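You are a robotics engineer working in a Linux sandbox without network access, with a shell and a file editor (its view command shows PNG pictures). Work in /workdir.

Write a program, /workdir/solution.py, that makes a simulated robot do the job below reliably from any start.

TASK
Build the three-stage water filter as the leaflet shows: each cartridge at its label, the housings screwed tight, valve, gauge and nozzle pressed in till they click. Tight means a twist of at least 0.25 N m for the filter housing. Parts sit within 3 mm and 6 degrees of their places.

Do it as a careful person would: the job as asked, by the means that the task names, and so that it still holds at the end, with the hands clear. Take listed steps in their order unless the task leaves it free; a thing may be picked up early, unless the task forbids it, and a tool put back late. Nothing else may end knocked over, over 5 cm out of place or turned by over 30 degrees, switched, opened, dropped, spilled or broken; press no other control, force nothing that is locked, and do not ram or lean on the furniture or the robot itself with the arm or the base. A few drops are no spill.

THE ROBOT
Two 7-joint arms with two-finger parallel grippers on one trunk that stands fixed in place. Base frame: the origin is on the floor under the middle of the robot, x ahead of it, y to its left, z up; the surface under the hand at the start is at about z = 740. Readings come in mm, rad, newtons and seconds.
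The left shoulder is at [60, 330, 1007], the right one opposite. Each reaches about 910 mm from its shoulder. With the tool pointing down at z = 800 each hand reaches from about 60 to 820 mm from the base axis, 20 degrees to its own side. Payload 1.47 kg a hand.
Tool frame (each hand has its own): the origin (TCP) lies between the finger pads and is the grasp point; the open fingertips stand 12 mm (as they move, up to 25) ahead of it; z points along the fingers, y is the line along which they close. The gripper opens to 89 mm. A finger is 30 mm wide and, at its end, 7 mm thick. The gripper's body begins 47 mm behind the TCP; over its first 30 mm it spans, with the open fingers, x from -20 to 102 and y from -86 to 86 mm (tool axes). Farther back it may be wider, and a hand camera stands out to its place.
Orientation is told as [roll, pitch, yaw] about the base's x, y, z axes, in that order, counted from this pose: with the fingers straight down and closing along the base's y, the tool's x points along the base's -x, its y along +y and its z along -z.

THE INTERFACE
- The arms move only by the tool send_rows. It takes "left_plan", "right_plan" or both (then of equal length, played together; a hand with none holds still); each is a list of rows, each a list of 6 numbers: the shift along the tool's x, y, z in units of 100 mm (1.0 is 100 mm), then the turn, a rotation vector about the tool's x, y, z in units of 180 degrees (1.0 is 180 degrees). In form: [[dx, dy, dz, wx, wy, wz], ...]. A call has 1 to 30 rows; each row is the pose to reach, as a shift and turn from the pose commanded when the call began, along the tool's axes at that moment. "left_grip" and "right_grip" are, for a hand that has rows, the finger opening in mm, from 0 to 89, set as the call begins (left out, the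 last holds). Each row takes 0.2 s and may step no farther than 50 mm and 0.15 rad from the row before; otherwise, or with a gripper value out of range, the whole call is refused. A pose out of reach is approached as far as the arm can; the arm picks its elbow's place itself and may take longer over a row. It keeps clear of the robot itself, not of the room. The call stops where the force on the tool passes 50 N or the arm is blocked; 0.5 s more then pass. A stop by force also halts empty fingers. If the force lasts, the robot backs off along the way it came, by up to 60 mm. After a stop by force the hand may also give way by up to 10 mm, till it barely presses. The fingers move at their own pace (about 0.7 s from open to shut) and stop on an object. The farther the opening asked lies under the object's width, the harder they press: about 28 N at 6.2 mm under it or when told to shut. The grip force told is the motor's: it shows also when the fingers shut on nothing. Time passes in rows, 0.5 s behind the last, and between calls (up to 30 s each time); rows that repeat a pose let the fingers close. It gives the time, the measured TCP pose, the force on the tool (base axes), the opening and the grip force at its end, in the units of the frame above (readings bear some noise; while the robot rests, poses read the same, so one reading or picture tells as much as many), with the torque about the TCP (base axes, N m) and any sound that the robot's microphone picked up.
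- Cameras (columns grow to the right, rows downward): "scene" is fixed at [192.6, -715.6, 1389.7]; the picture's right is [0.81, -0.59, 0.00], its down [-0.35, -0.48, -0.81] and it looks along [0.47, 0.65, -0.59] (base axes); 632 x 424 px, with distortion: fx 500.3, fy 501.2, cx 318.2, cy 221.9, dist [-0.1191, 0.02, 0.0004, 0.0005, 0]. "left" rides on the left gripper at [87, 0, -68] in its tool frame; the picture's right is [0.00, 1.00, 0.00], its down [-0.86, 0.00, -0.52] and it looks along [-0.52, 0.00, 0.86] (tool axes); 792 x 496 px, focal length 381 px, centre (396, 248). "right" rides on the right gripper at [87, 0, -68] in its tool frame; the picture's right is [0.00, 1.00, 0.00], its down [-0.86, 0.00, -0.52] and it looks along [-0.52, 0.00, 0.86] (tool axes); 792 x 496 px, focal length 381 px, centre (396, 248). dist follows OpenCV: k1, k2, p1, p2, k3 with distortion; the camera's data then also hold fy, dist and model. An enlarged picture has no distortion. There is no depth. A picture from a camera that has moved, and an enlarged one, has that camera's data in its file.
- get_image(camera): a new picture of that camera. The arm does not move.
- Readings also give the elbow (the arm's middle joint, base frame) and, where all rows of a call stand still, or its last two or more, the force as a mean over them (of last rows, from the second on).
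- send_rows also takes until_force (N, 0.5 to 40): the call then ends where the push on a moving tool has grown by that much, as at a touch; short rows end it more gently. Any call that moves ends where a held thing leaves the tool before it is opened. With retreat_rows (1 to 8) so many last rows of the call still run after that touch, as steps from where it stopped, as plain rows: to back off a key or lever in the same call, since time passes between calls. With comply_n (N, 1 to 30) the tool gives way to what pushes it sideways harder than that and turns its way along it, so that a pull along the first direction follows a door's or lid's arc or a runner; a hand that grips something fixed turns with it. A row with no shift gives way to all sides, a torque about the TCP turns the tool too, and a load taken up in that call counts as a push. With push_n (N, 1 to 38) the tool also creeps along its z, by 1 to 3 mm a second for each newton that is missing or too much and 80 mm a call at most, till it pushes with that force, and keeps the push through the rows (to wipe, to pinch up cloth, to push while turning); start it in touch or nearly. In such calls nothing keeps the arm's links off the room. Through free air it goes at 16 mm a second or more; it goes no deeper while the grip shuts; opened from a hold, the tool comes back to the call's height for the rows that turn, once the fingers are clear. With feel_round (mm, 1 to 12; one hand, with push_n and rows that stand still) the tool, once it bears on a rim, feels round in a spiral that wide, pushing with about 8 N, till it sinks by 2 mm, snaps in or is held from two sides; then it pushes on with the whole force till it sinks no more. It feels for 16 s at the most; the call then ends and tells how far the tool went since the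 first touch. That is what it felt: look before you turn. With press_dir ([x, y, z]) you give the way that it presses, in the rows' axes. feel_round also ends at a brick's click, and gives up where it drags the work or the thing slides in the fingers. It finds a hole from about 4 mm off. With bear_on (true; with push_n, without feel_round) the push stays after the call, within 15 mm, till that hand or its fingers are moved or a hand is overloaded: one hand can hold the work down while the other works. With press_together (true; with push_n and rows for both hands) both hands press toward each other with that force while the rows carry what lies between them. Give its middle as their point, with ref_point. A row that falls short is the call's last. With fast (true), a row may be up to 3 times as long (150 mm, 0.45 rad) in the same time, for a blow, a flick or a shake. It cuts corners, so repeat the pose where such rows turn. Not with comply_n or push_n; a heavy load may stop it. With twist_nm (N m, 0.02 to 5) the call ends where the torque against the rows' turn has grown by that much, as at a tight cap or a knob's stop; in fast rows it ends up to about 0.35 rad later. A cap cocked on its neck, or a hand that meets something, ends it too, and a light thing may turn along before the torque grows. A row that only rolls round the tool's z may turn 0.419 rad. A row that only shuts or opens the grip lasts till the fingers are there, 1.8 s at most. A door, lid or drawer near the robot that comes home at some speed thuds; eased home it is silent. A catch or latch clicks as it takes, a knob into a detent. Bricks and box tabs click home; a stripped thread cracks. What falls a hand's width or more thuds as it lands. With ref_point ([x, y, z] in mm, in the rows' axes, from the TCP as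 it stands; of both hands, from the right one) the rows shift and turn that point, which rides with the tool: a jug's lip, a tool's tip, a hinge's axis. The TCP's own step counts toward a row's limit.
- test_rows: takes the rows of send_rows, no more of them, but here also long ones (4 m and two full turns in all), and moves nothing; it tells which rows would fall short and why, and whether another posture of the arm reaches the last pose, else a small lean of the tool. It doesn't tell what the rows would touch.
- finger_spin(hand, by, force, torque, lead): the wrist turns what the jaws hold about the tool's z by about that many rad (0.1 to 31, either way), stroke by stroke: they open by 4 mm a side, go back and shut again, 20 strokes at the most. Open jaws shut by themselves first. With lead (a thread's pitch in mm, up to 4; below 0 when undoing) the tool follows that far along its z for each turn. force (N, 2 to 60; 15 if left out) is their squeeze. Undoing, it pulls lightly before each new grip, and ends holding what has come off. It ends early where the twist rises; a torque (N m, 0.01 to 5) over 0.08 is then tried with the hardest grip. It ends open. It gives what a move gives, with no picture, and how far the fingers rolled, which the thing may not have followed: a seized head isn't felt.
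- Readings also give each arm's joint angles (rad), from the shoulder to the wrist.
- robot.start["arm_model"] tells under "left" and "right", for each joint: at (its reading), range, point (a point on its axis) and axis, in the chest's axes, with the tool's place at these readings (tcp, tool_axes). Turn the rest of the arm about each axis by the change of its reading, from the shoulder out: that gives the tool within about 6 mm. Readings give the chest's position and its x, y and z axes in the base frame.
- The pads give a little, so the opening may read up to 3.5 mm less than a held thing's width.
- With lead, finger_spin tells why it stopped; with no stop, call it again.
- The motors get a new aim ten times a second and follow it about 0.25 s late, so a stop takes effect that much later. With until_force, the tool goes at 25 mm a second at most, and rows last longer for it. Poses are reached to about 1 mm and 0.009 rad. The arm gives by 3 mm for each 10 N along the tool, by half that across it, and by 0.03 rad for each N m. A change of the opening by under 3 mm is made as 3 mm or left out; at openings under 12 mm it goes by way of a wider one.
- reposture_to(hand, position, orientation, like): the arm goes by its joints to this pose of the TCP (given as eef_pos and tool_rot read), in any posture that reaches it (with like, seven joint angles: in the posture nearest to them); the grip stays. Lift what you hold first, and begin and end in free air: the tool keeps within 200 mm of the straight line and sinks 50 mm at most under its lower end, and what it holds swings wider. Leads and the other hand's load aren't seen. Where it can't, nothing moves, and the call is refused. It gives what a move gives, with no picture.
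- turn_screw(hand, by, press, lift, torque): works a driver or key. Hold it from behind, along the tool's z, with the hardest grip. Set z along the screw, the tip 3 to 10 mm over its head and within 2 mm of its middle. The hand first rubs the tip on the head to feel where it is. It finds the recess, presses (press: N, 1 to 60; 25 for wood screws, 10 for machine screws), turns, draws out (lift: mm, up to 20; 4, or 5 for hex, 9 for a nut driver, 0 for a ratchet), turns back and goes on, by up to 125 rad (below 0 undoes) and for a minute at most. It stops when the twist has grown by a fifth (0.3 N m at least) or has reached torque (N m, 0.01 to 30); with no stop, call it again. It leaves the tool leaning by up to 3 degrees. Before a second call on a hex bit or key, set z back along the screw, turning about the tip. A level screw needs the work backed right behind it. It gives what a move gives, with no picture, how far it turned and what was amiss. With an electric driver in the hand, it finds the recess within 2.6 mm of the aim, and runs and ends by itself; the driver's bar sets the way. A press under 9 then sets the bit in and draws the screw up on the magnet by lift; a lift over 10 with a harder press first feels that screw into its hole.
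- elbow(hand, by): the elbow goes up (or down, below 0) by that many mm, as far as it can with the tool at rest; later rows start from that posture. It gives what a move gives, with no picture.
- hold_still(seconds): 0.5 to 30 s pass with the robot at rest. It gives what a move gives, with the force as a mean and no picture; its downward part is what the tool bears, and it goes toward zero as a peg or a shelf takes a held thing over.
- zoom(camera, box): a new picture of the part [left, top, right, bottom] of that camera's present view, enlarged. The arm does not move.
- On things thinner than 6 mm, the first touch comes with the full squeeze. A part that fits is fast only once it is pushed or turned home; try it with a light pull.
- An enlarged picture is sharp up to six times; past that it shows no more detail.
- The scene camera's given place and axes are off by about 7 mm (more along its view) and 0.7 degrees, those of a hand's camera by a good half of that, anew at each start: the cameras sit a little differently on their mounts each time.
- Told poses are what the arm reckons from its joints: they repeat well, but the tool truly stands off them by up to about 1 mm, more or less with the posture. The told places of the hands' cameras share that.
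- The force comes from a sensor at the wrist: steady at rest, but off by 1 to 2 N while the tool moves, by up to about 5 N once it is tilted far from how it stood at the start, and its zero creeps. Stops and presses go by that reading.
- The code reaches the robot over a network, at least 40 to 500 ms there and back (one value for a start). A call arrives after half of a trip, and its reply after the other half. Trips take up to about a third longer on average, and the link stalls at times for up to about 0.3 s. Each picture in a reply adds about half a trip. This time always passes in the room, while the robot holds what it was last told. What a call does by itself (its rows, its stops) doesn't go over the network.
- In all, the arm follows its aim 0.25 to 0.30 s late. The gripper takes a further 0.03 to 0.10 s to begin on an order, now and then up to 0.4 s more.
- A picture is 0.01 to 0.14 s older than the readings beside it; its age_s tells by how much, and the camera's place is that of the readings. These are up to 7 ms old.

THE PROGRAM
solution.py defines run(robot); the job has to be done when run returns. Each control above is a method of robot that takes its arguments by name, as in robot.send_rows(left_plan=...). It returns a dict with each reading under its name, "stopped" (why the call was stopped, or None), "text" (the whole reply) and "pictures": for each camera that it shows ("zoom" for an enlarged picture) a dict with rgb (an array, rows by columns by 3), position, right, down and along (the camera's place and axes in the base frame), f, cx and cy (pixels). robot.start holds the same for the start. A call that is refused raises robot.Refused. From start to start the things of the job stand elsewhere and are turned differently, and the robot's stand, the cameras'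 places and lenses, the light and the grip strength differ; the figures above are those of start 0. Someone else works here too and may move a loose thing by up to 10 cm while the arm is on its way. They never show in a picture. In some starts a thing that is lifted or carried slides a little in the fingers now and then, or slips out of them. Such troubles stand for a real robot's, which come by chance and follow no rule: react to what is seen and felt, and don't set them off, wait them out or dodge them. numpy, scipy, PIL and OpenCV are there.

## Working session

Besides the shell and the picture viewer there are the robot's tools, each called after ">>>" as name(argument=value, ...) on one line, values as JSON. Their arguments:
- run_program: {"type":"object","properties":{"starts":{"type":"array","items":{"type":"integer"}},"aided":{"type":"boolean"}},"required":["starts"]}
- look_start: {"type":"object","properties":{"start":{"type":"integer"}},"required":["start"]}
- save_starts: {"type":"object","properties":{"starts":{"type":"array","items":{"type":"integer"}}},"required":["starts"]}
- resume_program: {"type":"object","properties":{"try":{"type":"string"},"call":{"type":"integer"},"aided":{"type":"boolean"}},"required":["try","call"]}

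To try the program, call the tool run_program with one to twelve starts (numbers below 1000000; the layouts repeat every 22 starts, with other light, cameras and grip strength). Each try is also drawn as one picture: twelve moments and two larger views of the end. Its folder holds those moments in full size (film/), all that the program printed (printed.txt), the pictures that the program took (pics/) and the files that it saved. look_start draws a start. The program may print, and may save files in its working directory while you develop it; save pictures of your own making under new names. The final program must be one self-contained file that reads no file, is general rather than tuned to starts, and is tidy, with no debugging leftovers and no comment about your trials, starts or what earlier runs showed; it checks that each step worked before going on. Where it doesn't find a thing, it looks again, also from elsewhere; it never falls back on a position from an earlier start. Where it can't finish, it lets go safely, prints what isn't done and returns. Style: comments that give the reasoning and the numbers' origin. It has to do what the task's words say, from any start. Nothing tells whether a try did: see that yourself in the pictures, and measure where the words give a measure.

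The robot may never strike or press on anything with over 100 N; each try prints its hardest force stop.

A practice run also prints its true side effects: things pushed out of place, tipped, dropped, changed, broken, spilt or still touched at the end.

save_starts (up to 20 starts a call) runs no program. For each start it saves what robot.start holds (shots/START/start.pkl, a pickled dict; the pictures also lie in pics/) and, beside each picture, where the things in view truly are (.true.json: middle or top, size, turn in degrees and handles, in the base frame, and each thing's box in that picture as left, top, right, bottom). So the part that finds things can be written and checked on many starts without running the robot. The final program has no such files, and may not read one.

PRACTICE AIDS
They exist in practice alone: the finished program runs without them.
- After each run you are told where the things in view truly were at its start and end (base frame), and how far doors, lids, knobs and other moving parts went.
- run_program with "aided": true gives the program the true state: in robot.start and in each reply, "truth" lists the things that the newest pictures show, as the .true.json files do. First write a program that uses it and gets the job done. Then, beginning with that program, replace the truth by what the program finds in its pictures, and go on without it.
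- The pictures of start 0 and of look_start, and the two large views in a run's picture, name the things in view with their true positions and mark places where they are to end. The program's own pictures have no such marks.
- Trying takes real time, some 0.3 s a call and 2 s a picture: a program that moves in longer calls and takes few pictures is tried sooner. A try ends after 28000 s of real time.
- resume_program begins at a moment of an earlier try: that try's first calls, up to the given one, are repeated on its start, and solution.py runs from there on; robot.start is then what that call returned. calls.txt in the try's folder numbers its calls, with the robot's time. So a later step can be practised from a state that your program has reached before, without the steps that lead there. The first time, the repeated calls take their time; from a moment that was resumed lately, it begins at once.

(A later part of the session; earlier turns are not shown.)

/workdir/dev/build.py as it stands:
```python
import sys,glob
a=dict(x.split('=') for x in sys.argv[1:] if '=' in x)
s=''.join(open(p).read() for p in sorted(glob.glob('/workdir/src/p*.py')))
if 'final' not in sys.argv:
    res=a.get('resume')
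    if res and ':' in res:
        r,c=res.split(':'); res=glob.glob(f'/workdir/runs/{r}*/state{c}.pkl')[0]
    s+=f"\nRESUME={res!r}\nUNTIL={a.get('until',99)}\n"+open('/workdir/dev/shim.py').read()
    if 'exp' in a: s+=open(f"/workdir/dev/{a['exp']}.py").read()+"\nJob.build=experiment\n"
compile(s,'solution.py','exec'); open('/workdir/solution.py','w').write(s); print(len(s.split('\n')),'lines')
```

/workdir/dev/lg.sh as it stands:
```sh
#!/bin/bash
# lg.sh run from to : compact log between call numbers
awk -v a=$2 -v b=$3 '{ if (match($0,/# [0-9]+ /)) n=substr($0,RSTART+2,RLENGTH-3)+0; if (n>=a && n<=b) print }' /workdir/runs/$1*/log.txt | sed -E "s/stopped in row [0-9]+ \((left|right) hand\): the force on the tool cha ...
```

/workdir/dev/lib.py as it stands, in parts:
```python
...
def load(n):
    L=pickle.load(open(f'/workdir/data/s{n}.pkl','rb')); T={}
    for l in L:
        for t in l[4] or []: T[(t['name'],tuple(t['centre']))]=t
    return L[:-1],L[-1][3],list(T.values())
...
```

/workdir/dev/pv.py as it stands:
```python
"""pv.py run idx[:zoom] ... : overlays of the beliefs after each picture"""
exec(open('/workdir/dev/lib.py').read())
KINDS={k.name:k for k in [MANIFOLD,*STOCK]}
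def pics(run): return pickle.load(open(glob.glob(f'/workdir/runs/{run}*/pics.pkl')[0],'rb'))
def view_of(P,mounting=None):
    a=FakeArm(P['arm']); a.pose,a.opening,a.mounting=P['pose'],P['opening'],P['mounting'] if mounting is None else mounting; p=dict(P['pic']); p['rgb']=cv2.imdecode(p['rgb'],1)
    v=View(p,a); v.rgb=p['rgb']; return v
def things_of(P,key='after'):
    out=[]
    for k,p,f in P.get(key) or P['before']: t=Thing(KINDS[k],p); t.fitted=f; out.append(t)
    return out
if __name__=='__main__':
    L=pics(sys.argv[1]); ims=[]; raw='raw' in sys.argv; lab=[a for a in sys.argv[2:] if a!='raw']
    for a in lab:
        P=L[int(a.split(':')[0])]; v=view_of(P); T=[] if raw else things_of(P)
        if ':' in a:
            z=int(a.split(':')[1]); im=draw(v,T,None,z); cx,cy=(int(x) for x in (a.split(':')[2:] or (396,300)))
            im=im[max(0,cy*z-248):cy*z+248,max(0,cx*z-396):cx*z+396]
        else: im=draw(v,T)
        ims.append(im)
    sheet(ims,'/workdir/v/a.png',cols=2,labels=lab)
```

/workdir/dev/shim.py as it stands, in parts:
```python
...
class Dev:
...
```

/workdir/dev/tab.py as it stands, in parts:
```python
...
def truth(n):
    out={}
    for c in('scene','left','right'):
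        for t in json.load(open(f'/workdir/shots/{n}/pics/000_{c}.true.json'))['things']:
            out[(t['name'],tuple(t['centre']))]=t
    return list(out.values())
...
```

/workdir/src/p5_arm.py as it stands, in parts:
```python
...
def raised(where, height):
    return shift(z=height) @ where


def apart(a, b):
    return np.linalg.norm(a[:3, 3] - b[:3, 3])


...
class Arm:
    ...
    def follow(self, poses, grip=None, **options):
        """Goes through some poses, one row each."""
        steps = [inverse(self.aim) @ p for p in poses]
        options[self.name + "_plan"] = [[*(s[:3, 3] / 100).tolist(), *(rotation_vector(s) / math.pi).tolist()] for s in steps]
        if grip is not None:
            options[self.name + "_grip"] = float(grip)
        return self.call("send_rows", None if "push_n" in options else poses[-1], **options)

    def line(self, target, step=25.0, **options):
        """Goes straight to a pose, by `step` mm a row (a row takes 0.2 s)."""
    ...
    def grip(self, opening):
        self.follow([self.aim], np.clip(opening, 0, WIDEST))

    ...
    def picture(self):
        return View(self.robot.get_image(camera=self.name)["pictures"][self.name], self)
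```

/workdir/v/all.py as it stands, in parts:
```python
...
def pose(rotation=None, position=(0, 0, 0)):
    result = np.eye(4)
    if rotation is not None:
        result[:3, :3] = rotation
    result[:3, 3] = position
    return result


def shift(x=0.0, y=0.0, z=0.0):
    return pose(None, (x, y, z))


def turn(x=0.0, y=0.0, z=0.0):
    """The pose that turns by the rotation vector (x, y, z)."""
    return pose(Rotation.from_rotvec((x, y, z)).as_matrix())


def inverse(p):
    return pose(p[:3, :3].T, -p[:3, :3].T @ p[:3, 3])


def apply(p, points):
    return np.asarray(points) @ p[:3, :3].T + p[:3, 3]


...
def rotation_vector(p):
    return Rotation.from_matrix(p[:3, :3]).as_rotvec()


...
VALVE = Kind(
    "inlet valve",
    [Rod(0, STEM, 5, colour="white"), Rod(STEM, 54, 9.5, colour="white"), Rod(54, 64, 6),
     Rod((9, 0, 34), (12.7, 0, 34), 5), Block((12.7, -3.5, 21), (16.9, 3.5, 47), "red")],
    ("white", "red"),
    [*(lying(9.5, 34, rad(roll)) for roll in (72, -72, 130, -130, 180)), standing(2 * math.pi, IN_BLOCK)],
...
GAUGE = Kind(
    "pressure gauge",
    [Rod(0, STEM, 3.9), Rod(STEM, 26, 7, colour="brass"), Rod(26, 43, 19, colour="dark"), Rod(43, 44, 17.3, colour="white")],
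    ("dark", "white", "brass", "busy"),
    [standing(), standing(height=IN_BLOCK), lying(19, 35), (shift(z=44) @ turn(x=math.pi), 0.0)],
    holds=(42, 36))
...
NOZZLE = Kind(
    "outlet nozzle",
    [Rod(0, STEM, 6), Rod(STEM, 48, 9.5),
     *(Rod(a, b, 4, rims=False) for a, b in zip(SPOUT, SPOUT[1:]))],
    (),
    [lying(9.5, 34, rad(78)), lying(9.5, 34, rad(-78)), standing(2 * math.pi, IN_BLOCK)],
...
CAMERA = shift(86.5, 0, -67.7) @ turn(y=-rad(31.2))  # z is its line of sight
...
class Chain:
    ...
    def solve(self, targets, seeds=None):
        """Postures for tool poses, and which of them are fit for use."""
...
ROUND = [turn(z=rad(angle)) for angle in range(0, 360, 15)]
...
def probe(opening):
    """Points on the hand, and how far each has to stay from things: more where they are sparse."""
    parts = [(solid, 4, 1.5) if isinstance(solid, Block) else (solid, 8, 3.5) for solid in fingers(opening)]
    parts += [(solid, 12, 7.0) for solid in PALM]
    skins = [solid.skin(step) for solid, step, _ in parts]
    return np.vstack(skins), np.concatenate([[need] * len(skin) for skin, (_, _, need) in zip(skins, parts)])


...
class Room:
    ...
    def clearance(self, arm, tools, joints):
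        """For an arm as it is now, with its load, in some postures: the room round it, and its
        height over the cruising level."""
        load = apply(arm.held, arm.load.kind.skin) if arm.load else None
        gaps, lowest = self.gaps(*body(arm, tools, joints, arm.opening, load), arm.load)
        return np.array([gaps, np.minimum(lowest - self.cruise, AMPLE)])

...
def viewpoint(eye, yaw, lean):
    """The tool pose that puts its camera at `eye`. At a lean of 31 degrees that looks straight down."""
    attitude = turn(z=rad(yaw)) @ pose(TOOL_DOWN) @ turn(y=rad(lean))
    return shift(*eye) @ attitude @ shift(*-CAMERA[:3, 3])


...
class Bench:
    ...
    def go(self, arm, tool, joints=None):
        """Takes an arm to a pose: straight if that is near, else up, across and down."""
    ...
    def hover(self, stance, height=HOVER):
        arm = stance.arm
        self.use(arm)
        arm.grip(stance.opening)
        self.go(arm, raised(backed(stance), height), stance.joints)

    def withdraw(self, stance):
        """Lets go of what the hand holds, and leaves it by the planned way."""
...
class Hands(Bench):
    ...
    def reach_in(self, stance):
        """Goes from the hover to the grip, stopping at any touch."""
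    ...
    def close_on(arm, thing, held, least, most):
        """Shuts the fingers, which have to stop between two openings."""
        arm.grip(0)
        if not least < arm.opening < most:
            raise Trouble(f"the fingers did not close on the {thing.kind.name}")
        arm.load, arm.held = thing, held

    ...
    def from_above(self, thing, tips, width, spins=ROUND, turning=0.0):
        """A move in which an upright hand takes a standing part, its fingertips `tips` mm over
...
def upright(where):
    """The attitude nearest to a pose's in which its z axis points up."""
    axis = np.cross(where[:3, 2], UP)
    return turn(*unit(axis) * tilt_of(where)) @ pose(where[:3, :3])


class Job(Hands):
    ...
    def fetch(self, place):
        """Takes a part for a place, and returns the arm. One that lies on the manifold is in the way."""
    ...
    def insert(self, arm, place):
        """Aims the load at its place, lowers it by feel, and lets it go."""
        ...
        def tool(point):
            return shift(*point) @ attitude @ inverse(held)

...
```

>>> resume_program(try="034_start0", call=499, aided=true)

```text
start 0: the program ran to its end; ended at 1429 s after 79 calls; force stops 0; side effects: none; picture: runs/036_start0/film.png
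truly, at the start (base frame, mm): seal ring middle [507.0, -322.0, 760.0], turned -82.0 degrees; core tube middle [540.0, -414.0, 790.0], turned -103.0 degrees; sediment cartridge middle [763.0, 261.0, 776.0], turned -169.0 degrees; seal ring middle [596.0, -309.0, 760.0], turned -82.0 degrees; core tube middle [588.0, -425.0, 790.0], turned -103.0 degrees; carbon cartridge middle [810.0, 196.0, 776.0], turned -28.0 degrees; seal ring middle [685.0, -296.0, 760.0], turned -82.0 degrees; core tube middle [637.0, -436.0, 790.0], turned -103.0 degrees; resin cartridge middle [635.0, 271.0, 776.0], turned -55.0 degrees; filter housing middle [549.0, 388.0, 767.0], turned 31.0 degrees; filter housing middle [526.0, 243.0, 787.0], turned -114.0 degrees; filter housing middle [735.0, 376.0, 767.0], turned 156.0 degrees; inlet valve middle [786.0, 50.0, 748.0], turned 143.0 degrees; pressure gauge middle [884.0, -150.0, 762.0], turned -117.0 degrees; outlet nozzle middle [886.0, -254.0, 747.0], turned -96.0 degrees; seal holder middle [596.0, -309.0, 750.0], turned -82.0 degrees
truly, at the end (base frame, mm): seal ring middle [641.0, 58.0, 772.0], turned -143.0 degrees; sediment cartridge middle [641.0, 58.0, 820.0], turned -136.0 degrees; seal ring middle [640.0, -30.0, 772.0], turned -48.0 degrees; core tube middle [640.0, 58.0, 814.0], turned 150.0 degrees; carbon cartridge middle [641.0, -30.0, 820.0], turned -16.0 degrees; seal ring middle [640.0, -117.0, 772.0], turned -152.0 degrees; resin cartridge middle [641.0, -118.0, 820.0], turned 18.0 degrees; filter housing middle [640.0, -30.0, 821.0], turned 42.0 degrees; filter housing middle [640.0, 58.0, 821.0], turned 91.0 degrees; filter housing middle [640.0, -118.0, 821.0], turned 26.0 degrees; inlet valve middle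 [614.0, 135.0, 804.0], turned 29.0 degrees; pressure gauge middle [884.0, -150.0, 762.0], turned -117.0 degrees; outlet nozzle middle [886.0, -254.0, 747.0], turned -96.0 degrees; leaflet middle [955.0, 172.0, 873.0], turned -89.0 degrees; fitting block middle [775.0, -150.0, 751.0], turned 180.0 degrees
[579] END calls 579 t 1428 cpu 4 pics 8
```

```bash
cd /workdir; dev/lg.sh 036 500 900 'repo|send 1 \[' | cut -c1-230
```

```text
 # 504 1315s L send 1 {g: 40.01} [ 250.8 480.4 1129.9] F [-0.2 -0.1 0.1] w 40.2 
 # 507 1322s L send 3 [430.5 8.5 838.9] F [ 1.3 -2.7 -0.8] Tz 0.22 w 40.2 
 # 508 picture 0 left come_to
 < come_to left lean 50/40 cost 0.3 w 26 o 40 back 0/0 err [0.1 0.1 0.3] tilt 90/90 yaw -128/-128.0
 # 509 1329s L send 28 {u: 5} [430.1 8.4 769.4] F [ 1.2 -2.7 -0.7] Tz 0.22 w 40.2 
 # 510 1330s L send 1 {g: 0.0} [430. 8.5 769.1] F [ 1.3 -2.6 -0.6] Tz 0.21 w 26.2 
 # 511 1333s L send 10 {u: 14} [429.8 8.6 799.1] F [ 1.2 -2.7 -1.2] Tz 0.21 w 26.2 
> insert inlet valve
 # 512 1335s L send 5 [429.5 9.1 904.3] F [ 1.2 -2.5 -0.9] Tz 0.2 w 26.2 
 # 516 1343s L send 3 [628. 150.1 859.8] F [-1.1 -0.1 1.2] Tz 0.11 w 26.2 
 # 517 picture 1 left insert
 > measure_load
 < measure_load [608.4 134.3 814.4] share 0.45 err [-0.4 -0.3 0.4] tilt 2/2 yaw -69/32.0
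 > mouth inlet valve
 < mouth [ 0.7 0.6 46.8]
 # 519 picture 2 left insert
 > measure_load
 < measure_load [610.2 135.4 794. ] share 0.49 err [-2.2 -1.5 -0.9] tilt 4/1 yaw -70/32.0
 > mouth inlet valve
 < mouth [ 0.6 0.7 46.8]
 # 521 picture 3 left insert
 > measure_load
 < measure_load [614. 138.6 795.4] share 0.47 err [-1. -1.5 -1.6] tilt 0/5 yaw -53/32.0
 > mouth inlet valve
 < mouth [ 0.5 0.4 46.7]
 > lower
 # 524 1352s L send 9 {u: 3.5} [633.1 154.5 833.7] F [-1.1 -0.1 1.5] Tz 0.13 w 26.2 TOUCH
 # 525 1354s L send 4 {u: 3.5} [633.1 154.5 833.7] F [-1.3 -0.3 1.2] Tz 0.13 w 26.2 TOUCH
 # 526 1363s L send 2 {'push_n': 9, 'feel_round': 4} [628.6 151.8 828.7] F [-1.5 0. 3.3] Tz 0.11 w 26.2 stopped in row 2 (left hand): it sank and bears again, or is held from two sides
 # 528 1366s L send 3 {u: 3.5} [628.6 152. 829.4] F [-1.5 -0.3 1.4] Tz 0.11 w 26.2 TOUCH
 # 529 1367s L send 1 {u: 3.5} [628.6 152. 829.4] F [-2. -0.1 3.2] Tz 0.1 w 26.2 
 # 530 picture 4 left lower
[{'name': 'inlet valve', 'centre': [613.0, 134.0, 815.0], 'size': [19.0, 26.0, 64.0], 'yaw': 33.0, 'tilt': 2, 'foot_top_z': [783.0, 848.0]}]
press 0 [628.6 152. 829.4] foot 780.5 rot [0. 0. 0.] F [-0.4 -0.1 2.6] T [ 56.4 47.9 -40. ]
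press 1 [628.7 152. 828.9] foot 780.0 rot [-0.7 0.7 -0. ] F [-0.8 0.3 4.9] T [ 58.6 120.2 -70. ]
press 2 [628.8 152. 828.3] foot 779.5 rot [-1.1 3.2 -1.1] F [-1.7 0.6 6.8] T [ 85.2 138.5 -80. ]
press 3 [628.9 151.8 827.9] foot 779.0 rot [ 3.1 5. -2. ] F [-0.5 0.3 7.7] T [ 46.3 53. -30. ]
press 4 [629.2 151.7 827.7] foot 778.8 rot [ 4.2 6.2 -3.1] F [-1.3 0.3 9.6] T [ 21.5 88.8 -40. ]
press 5 [629.2 151.8 827. ] foot 778.1 rot [ 4.2 6.2 -5.1] F [-1.9 0.7 12.2] T [ 28.4 135.1 -50. ]
press 6 [629.1 151.9 823.8] foot 774.9 rot [ 4.2 6.2 -3.1] F [-1.2 0.2 9.7] T [ 24.8 138.1 -50. ]
press 7 [629.3 152. 823.6] foot 774.9 rot [ 1.9 12.6 -5.4] F [ 0.8 -0.7 10.9] T [ 22.6 55.9 -30. ]
press 8 [629.3 152. 823.6] foot 774.9 rot [ 1.9 12.6 -5.4] F [ 0. 0.6 14.3] T [ 60.2 78.4 -40. ]
press 9 [629.4 152. 823.4] foot 774.8 rot [-0.9 14. -4.9] F [-1.2 1.1 17.1] T [ 89.4 149.4 -80. ]
press 10 [629.5 152.1 823.3] foot 774.7 rot [ 1.3 16.4 -0.2] F [-1.5 1.2 17.3] T [ 74. 124.3 -90. ]
press 11 [629.8 151.8 822.8] foot 774.2 rot [ 2.7 19.6 -2.4] F [-2. 0.9 18.5] T [115.3 98.3 -80. ]
 # 542 picture 5 left lower
[{'name': 'inlet valve', 'centre': [614.0, 134.0, 809.0], 'size': [19.0, 26.0, 64.0], 'yaw': 33.0, 'tilt': 1, 'foot_top_z': [777.0, 841.0]}]
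 # 545 1384s L send 1 {g: 41.2} [629.3 151.8 822.8] F [-1.3 -0.2 0.7] Tz 0.11 w 41.3 
 # 546 1386s L send 7 [627.1 153. 886.6] F [-1.1 0. 0.4] Tz 0.11 w 41.3 
 # 547 picture 6 left insert
 > see_in_place inlet valve inlet valve
 < see_in_place merit 0.00 err [-2.7 0.4 4.5] tilt 0/1 yaw -108/33.0
[{'name': 'inlet valve', 'centre': [614.0, 134.0, 809.0], 'size': [19.0, 26.0, 64.0], 'yaw': 33.0, 'tilt': 1, 'foot_top_z': [777.0, 841.0]}]
# 548 1389s L send 1 {g: 26.0} [627.2 152.9 886.4] F [-1.3 -0.1 0.7] Tz 0.12 w 26.2 
# 551 1396s L send 18 {u: 5} [612.2 137.9 861.1] F [ 0.1 -0.1 0. ] w 26.2 
# 552 1398s L send 1 {g: 0.0} [612.3 138. 861.2] F [ 0.1 0.3 -0.1] w 11.9 
press 0 [612.3 138. 861.2] foot 781.5 rot [0. 0. 0.] F [ 0. 0.4 -0.1] T [ 10. -30. 0.]
press 1 [612.3 138. 861.2] foot 781.3 rot [ 0.6 1.9 -0. ] F [-0.6 0.3 2.2] T [40. 10.2 10. ]
press 2 [612.5 137.9 861.2] foot 781.3 rot [0. 0. 0.] F [-1.5 0.7 5.4] T [19.5 49.5 10. ]
press 3 [612.7 137.8 861.2] foot 781.3 rot [-0.6 -1.9 0. ] F [-1.3 0.1 7.7] T [58.5 87.8 20. ]
press 4 [613.4 137.5 860.9] foot 781.0 rot [ 1. -0.3 0. ] F [-1.5 0.1 10.3] T [24.9 49.8 10. ]
press 5 [613.6 137.2 860.9] foot 781.0 rot [ 0.3 -2.2 0. ] F [-0.8 0.6 11.4] T [60.9 16.4 10. ]
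press 6 [613.7 137.1 860.9] foot 781.0 rot [ 0.1 -6.3 0. ] F [-0.7 0.3 13.6] T [57.8 32.4 20. ]
press 7 [614.6 136.7 860.8] foot 780.9 rot [-0.5 -8.2 2. ] F [-0.4 0.2 15.6] T [29.7 15.8 30. ]
press 8 [615.1 136.3 860.7] foot 780.8 rot [ -1.8 -12. 0. ] F [-1. 0.3 18.3] T [28.9 0.7 10. ]
press 9 [615.2 136.2 860.7] foot 780.8 rot [ -2.1 -13. 0. ] F [-1.2 0.1 19.6] T [ 4.7 -34.7 10. ]
press 10 [615.6 136.1 860.5] foot 780.6 rot [ -2.1 -13. 0. ] F [-2.1 0.3 22.3] T [17.7 -1.2 20. ]
press 11 [615.7 136.4 860.3] foot 780.4 rot [ -4.2 -16.5 0. ] F [-2.4 0.3 24.8] T [ 20.4 -21.6 20. ]
press 12 [616. 136.2 860.2] foot 780.3 rot [ -1.7 -15.2 2. ] F [-2.4 1. 26.3] T [ 52.7 -74.5 0. ]
press 13 [616.1 136.1 860. ] foot 780.1 rot [ -2.3 -17.1 2. ] F [-2. 0.8 28.4] T [ 6.1 -44.8 20. ]
press 14 [616.4 135.9 858.3] foot 778.4 rot [ -5.1 -19.4 2. ] F [ 0.7 -0.1 25.8] T [ -4.1 -133. 60. ]
press 15 [615.9 136.4 855.9] foot 776.0 rot [ -1.7 -15.2 2. ] F [-1.5 0.6 27.3] T [ 46.4 -25.3 10. ]
press 16 [615.8 136. 855.8] foot 775.9 rot [ 0.9 -23.4 4.1] F [-3.5 1.3 30.3] T [ 19.4 -12.8 -10. ]
press 17 [615.8 135.9 855.7] foot 775.8 rot [ 0.3 -25.3 3.1] F [-3.3 0.8 32.6] T [41.6 19.4 10. ]
press 18 [615.8 135.9 855.7] foot 775.8 rot [ 0.3 -25.3 3.1] F [-4.6 1.2 35.3] T [75.9 80.3 10. ]
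press 19 [615.9 135.9 855.6] foot 775.7 rot [ -1.5 -27.9 4.1] F [-3.5 0.7 36.5] T [33.4 62.6 10. ]
press 20 [615.8 135.7 855.5] foot 775.6 rot [ 1.3 -28.8 5.2] F [-2.7 0.7 38.3] T [62. -9.9 20. ]
press 21 [616. 135.7 855.5] foot 775.6 rot [ 1.6 -27.8 3.2] F [-5. 1. 41.7] T [54.2 90.2 10. ]
press 22 [615.8 135.8 855.3] foot 775.4 rot [ 0.7 -30.7 4.2] F [-2.4 0.7 40.7] T [40.5 22. 10. ]
press 23 [615.7 135.7 855.3] foot 775.4 rot [ 2.6 -31.3 3.2] F [-2.9 0.7 42.2] T [83. 41.1 0. ]
# 577 1426s L send 1 {g: 26.0} [612.1 137.5 851.1] F [ 0.3 -0.1 0.1] w 25.5 
# 578 1428s L send 7 [605.3 139.9 905. ] F [-0.1 -0.1 0.1] w 25.5 
# 579 picture 7 left experiment
[{'name': 'inlet valve', 'centre': [614.0, 135.0, 804.0], 'size': [19.0, 26.0, 64.0], 'yaw': 29.0, 'tilt': 0, 'foot_top_z': [772.0, 836.0]}]
END calls 579 t 1428 cpu 4 pics 8
```

```bash
cd /workdir && dev/lg.sh 036 573 579 'xxx' | cut -c1-230; dev/lg.sh 036 540 546 'xxx' | cut -c1-230; ls runs; cat dev/e3.py | head -50
```

```text
# 573 1420s L send 1 [616. 135.7 855.5] F [-4.9 0.9 41.7] w 11.5 
press 21 [616. 135.7 855.5] foot 775.6 rot [ 1.6 -27.8 3.2] F [-5. 1. 41.7] T [54.2 90.2 10. ]
# 574 1421s L send 1 [615.8 135.8 855.3] F [-2.3 0.6 40.7] w 11.5 
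press 22 [615.8 135.8 855.3] foot 775.4 rot [ 0.7 -30.7 4.2] F [-2.4 0.7 40.7] T [40.5 22. 10. ]
# 575 1422s L send 1 [615.7 135.7 855.3] F [-2.8 0.6 42.2] w 11.5 
press 23 [615.7 135.7 855.3] foot 775.4 rot [ 2.6 -31.3 3.2] F [-2.9 0.7 42.2] T [83. 41.1 0. ]
# 576 1424s L send 1 [612.2 137.4 851.3] F [ 2. -0.4 21. ] w 11.5 ['heard: snap']
# 577 1426s L send 1 {g: 26.0} [612.1 137.5 851.1] F [ 0.3 -0.1 0.1] w 25.5 
# 578 1428s L send 7 [605.3 139.9 905. ] F [-0.1 -0.1 0.1] w 25.5 
# 579 picture 7 left experiment
[{'name': 'inlet valve', 'centre': [614.0, 135.0, 804.0], 'size': [19.0, 26.0, 64.0], 'yaw': 29.0, 'tilt': 0, 'foot_top_z': [772.0, 836.0]}]
END calls 579 t 1428 cpu 4 pics 8
 # 540 1378s L send 1 [629.5 152.1 823.3] F [-3.1 1.2 17.9] Tz 0.05 w 26.2 
press 10 [629.5 152.1 823.3] foot 774.7 rot [ 1.3 16.4 -0.2] F [-1.5 1.2 17.3] T [ 74. 124.3 -90. ]
 # 541 1380s L send 1 [629.8 151.8 822.8] F [-3.6 0.9 19.1] Tz 0.06 w 26.2 
press 11 [629.8 151.8 822.8] foot 774.2 rot [ 2.7 19.6 -2.4] F [-2. 0.9 18.5] T [115.3 98.3 -80. ]
 # 542 picture 5 left lower
[{'name': 'inlet valve', 'centre': [614.0, 134.0, 809.0], 'size': [19.0, 26.0, 64.0], 'yaw': 33.0, 'tilt': 1, 'foot_top_z': [777.0, 841.0]}]
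 # 543 1381s L send 1 [629.4 151.8 822.9] F [ 0.6 -0.8 11.1] Tz 0.15 w 26.2 
 # 544 1382s L send 1 [629.4 151.8 823. ] F [ 1.3 -1.2 9.1] Tz 0.16 w 26.2 
 # 545 1384s L send 1 {g: 41.2} [629.3 151.8 822.8] F [-1.3 -0.2 0.7] Tz 0.11 w 41.3 
 # 546 1386s L send 7 [627.1 153. 886.6] F [-1.1 0. 0.4] Tz 0.11 w 41.3 
003_start3
004_start0
005_start0
006_start0
007_start0
008_start0
009_start0
010_start0
011_start0
012_start0
013_start0
014_start0
014_start22
014_start44
015_start0
015_start22
016_start0
017_start0
018_start44
019_start0
020_start0
020_start44
021_start0
021_start66
022_start0
022_start66
023_start44
024_start44
025_start44
026_start44
027_start44
028_start44
029_start5
029_start8
030_start0
030_start1
030_start10
030_start11
030_start2
030_start3
030_start4
030_start6
030_start7
030_start9
031_start12
031_start13
031_start14
031_start15
031_start16
031_start17
031_start18
031_start19
031_start20
031_start21
032_start0
033_start0
034_start0
035_start0
036_start0
def run(robot):
    b=XBot(robot); R=b.R; L=b.L
    try:
        L.rep(down(300,450,1100))
        R.rep(down(640,-30,860)); R.line(down(640,-30,830)); R.shot('m')
        for d in([0.3,0,0],[0.3,0,0],[0.3,0,0],[0.3,0,0],[0,0.5,0],[0,0.5,0],[0,-0.5,0],[-1,0,0],[0,0,-10],[0,0,10],[2,0,0],[-2,0,0]):
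            R.by(*d); R.shot(f'm{d}')
        R.by(z=40)
        R.rep(down(596,-309,860,188))
        R.line(down(596,-309,776.5,188),step=15,grip=68)
        for w in(53,50,46):
            R.grip(w); R.say(f'grip{w}')
        R.shot('ring gripped',2,(396,330))
        R.by(z=60); R.say('lift'); b.truth('ring',R.shot('ring lifted',2,(396,330)))
        R.rep(down(640,-118,850)); R.line(down(640,-118,820)); R.say('hover'); R.shot('ring hover')
        R.line(down(640,-118,790),step=3,until_force=4); R.say('down')
        R.shot('ring down',2,(396,330)); R.grip(68); R.say('open'); R.by(z=80); b.truth('ring',R.shot('ring placed',2))
        R.rep(down(588,-425,900,167)); R.grip(35); R.line(down(588,-425,840,167),step=15); R.grip(5); R.by(z=90,step=15)
        R.rep(down(640,-118,920)); R.line(down(640,-118,892))
        R.line(down(640,-118,855),step=3,until_force=5); R.say('tube down')
        R.grip(35); R.by(z=80)
        R.rep(down(300,-450,1100))
        # cartridge by the left hand, leaning outward
        L.rep(down(635,271,920,150,35)); L.grip(62); L.line(down(635,271,860,150,35)); L.line(down(635,271,803,150,35)@shift(z=-8),step=15); L.grip(30); L.say('cart grip')
        L.by(z=150); b.truth('resin',L.shot('cart lifted'))
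        L.rep(down(640,-118,960,145,35)@shift(z=-8)); L.line(down(640,-118,930,145,35)@shift(z=-8)); b.truth('resin',L.shot('cart hover'))
        L.line(down(640,-118,840,145,35)@shift(z=-8),step=4,until_force=5); L.say('cart down'); b.truth('resin',L.shot('cart down'))
        L.grip(62); L.line(L.pose@shift(z=-60)); b.truth('resin',L.shot('cart placed'))
        L.by(z=60)
        # standing housing
        L.rep(down(526,243,940,150,35)); L.grip(76); L.line(down(526,243,880,150,35)); L.line(down(526,243,812,150,35)@shift(z=-5),step=15); L.grip(40); L.say('h grip')
        L.by(z=170); b.truth('hous',L.shot('h lifted'))
        L.rep(down(640,-118,970,145,35)@shift(z=-5)); L.line(down(640,-118,940,145,35)@shift(z=-5)); b.truth('hous',L.shot('h hover'))
        L.line(down(640,-118,840,145,35)@shift(z=-5),step=4,until_force=5); L.say('h down'); b.truth('hous',L.shot('h down'))
        L.grip(76); L.line(L.pose@shift(z=-70)); b.truth('hous',L.shot('h placed'))
        L.by(z=60); L.rep(down(300,450,1100))
        R.rep(down(640,-118,930)); R.grip(70); R.line(down(640,-118,872),step=15); R.say('at')
        for i in range(3):
            b.last=robot.finger_spin(hand='right',by=4,force=20,torque=0.3,lead=3); R.say('spin'); b.truth('hous',R.shot('spun'))
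    finally: b.save()
```

```bash
cd /workdir && python3 dev/pv.py 036 1:2:396:280 2:2:396:280 3:2:396:280 6:2:396:150
```

```text
(no output)
```

View /workdir/v/a.png

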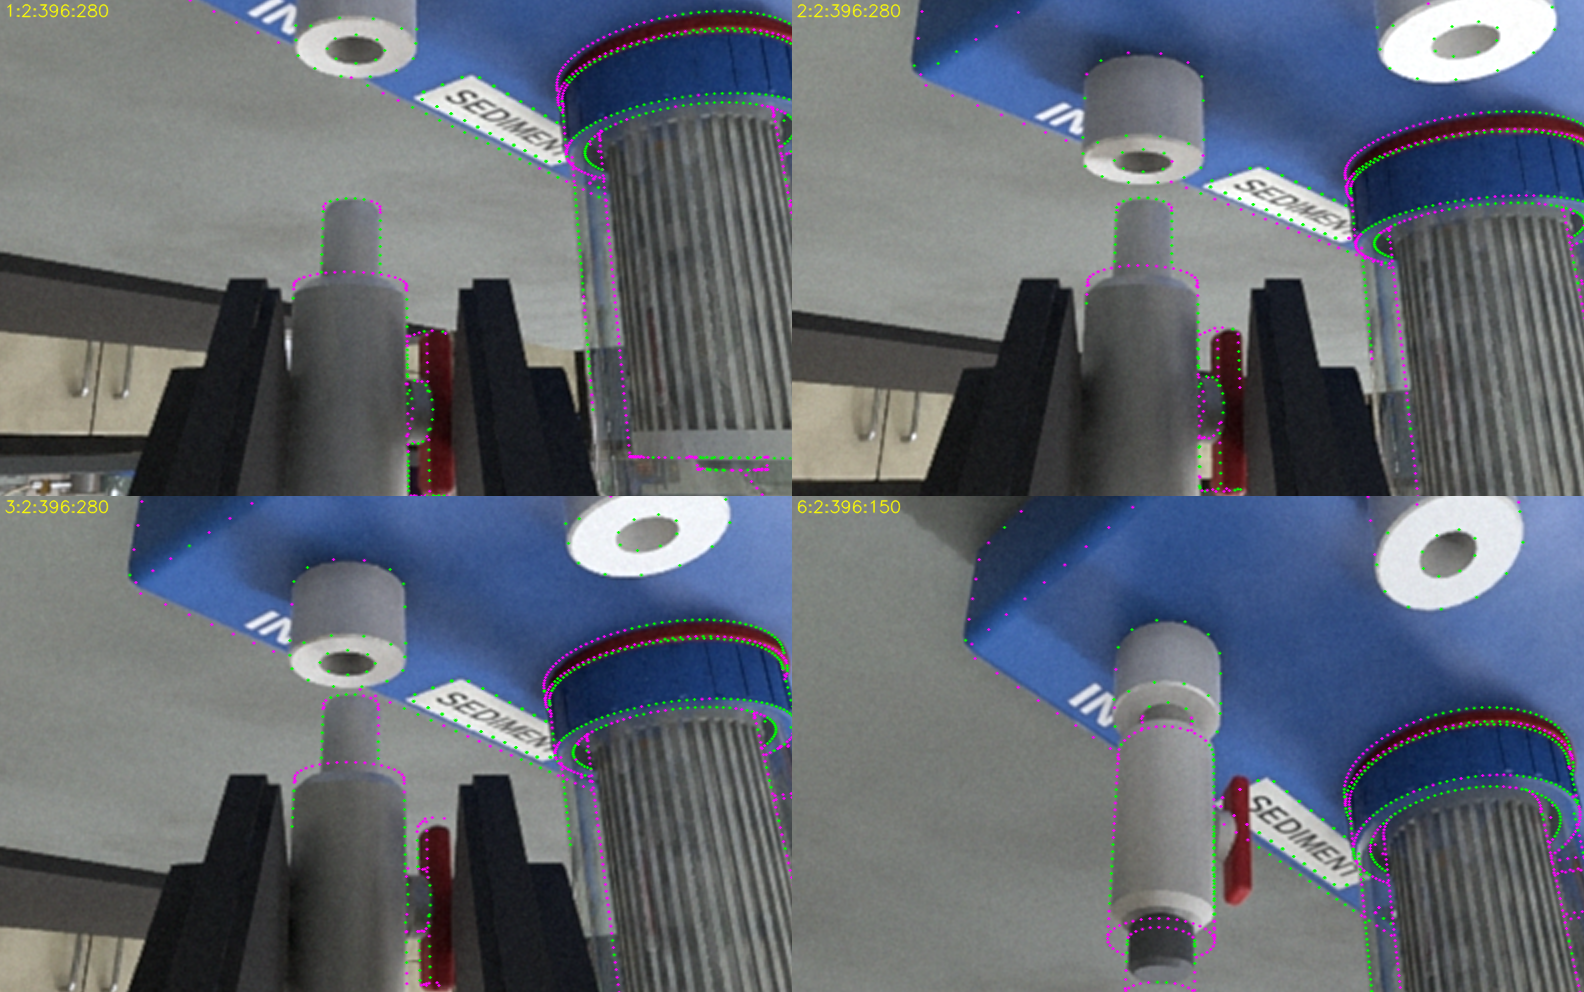

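```bash
cd /workdir && cat > dev/x1.py <<'E'
def servo(arm, most, straight=None):
    straight=arm.pose if straight is None else straight; idle=arm.force; c=arm.clicks; push=0
    for i in range(24):
        if arm.clicks>c or push>most: break
        more=min(4,most+1.5-push); k=1+more/max(push,6)
        give=arm.pose[:3,3]-arm.aim[:3,3]; tip=rotation_vector(arm.pose@inverse(arm.aim))
        a=turn(*-k*tip*(1,1,0))@pose(straight[:3,:3]); a[:3,3]=straight[:3,3]-k*give
        a[2,3]=arm.aim[2,3]-more*np.clip(give[2]/max(push,1),0.3,0.7)
        arm.follow([a]); push=arm.force[2]-idle[2]
        print('press',i,arm.pose[:3,3]-straight[:3,3],'rot',1000*rotation_vector(arm.pose@inverse(straight)),'F',arm.force-idle,'give',arm.pose[:3,3]-arm.aim[:3,3],arm.clicks>c)
    arm.line(shift(*straight[:2,3],arm.pose[2,3])@pose(straight[:3,:3]))
    return arm.clicks>c
Z=[]
def tr(k): print('TRUTH',Dev.truth.get(k.name))
def experiment(s):
  try:
    for place in s.places[12:]:
        kind=place.kind
        def lower(arm,height,way):
            Job.lower(arm,height,way); arm.picture(); tr(kind)
            arm.follow([raised(arm.aim,1)]); servo(arm,14); arm.picture(); tr(kind); s.inhand=arm.load.pose
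        s.lower=lower; s.see_in_place=lambda *a:None
        arm=s.fetch(place); s.insert(arm,place); tr(kind); v=place.thing
        v.pose=shift(*place.frame[:2,3],Dev.truth[kind.name][0]['foot_top_z'][0])@upright(s.inhand)
        tips,w,spins={VALVE:(55,12,ROUND),NOZZLE:(49,8,ROUND[::12]),GAUGE:(47,22,ROUND)}[kind]
        move=s.from_above(v,tips,w,spins); arm=move.pick.arm
        s.hover(move.pick,45); arm.picture()
        if kind is GAUGE: arm.grip(22)
        s.reach_in(move.pick)
        if kind is not GAUGE: s.close_on(arm,v,move.grip.held,4,16)
        servo(arm,44); s.withdraw(move.pick); arm.picture(); tr(kind); v.pose=shift(*place.frame[:2,3],772)@upright(v.pose)
        spot=v.middle
        tools=[viewpoint(spot,yaw,lean)@CAMERA@shift(z=-150)@inverse(CAMERA) for lean in (-35,-20,0,31) for yaw in range(180,540,15)]
        joints,good=arm.chain.solve(tools); good&=s.room.clearance(arm,tools,joints)[0]>12
        good&=np.array([apply(t,probe(89)[0])[:,2].min()>760 for t in tools])
        tools=[t for t,g in zip(tools,good) if g]; chosen=[]
        while tools and len(chosen)<4: chosen.append(max(tools,key=lambda tool:min((apart(tool@CAMERA,o@CAMERA) for o in chosen),default=0)))
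        for t in chosen:
            arm.grip(89); s.go(arm,t); arm.picture()
            z=arm.robot._r.zoom(camera=arm.name,box=[396-160,248-100,396+160,248+100])['pictures']['zoom']
            Z.append((kind.name,len(Dev.pics)-1,z))
  finally: pickle.dump(Z,open('zooms.pkl','wb'))
  raise KeyboardInterrupt
E
python3 dev/build.py resume=034:500 exp=x1
```

```text
2121 lines
```

>>> resume_program(try="034_start0", call=499, aided=true)

```text
start 0: the program ran to its end; ended at 1655 s after 210 calls; force stops 0; side effects: none; picture: runs/037_start0/film.png
truly, at the start (base frame, mm): seal ring middle [507.0, -322.0, 760.0], turned -82.0 degrees; core tube middle [540.0, -414.0, 790.0], turned -103.0 degrees; sediment cartridge middle [763.0, 261.0, 776.0], turned -169.0 degrees; seal ring middle [596.0, -309.0, 760.0], turned -82.0 degrees; core tube middle [588.0, -425.0, 790.0], turned -103.0 degrees; carbon cartridge middle [810.0, 196.0, 776.0], turned -28.0 degrees; seal ring middle [685.0, -296.0, 760.0], turned -82.0 degrees; core tube middle [637.0, -436.0, 790.0], turned -103.0 degrees; resin cartridge middle [635.0, 271.0, 776.0], turned -55.0 degrees; filter housing middle [549.0, 388.0, 767.0], turned 31.0 degrees; filter housing middle [526.0, 243.0, 787.0], turned -114.0 degrees; filter housing middle [735.0, 376.0, 767.0], turned 156.0 degrees; inlet valve middle [786.0, 50.0, 748.0], turned 143.0 degrees; pressure gauge middle [884.0, -150.0, 762.0], turned -117.0 degrees; outlet nozzle middle [886.0, -254.0, 747.0], turned -96.0 degrees; seal holder middle [596.0, -309.0, 750.0], turned -82.0 degrees
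truly, at the end (base frame, mm): seal ring middle [641.0, 58.0, 772.0], turned -143.0 degrees; core tube middle [640.0, -118.0, 814.0], turned -126.0 degrees; sediment cartridge middle [641.0, 58.0, 820.0], turned -136.0 degrees; seal ring middle [640.0, -30.0, 772.0], turned -48.0 degrees; carbon cartridge middle [641.0, -30.0, 820.0], turned -16.0 degrees; seal ring middle [640.0, -117.0, 772.0], turned -152.0 degrees; resin cartridge middle [641.0, -118.0, 820.0], turned 18.0 degrees; filter housing middle [640.0, -30.0, 821.0], turned 42.0 degrees; filter housing middle [640.0, 58.0, 821.0], turned 91.0 degrees; filter housing middle [640.0, -118.0, 821.0], turned 26.0 degrees; inlet valve middle [614.0, 134.0, 804.0], turned 33.0 degrees; pressure gauge middle [672.0, 138.0, 794.0], turned -130.0 degrees; outlet nozzle middle [630.0, -201.0, 813.0], turned -165.0 degrees; seal holder middle [597.0, -308.0, 750.0], turned -84.0 degrees; fitting block middle [775.0, -150.0, 751.0], turned 180.0 degrees; tube block middle [588.0, -425.0, 755.0], turned -103.0 degrees
[706] END calls 706 t 1654 cpu 10 pics 28
```

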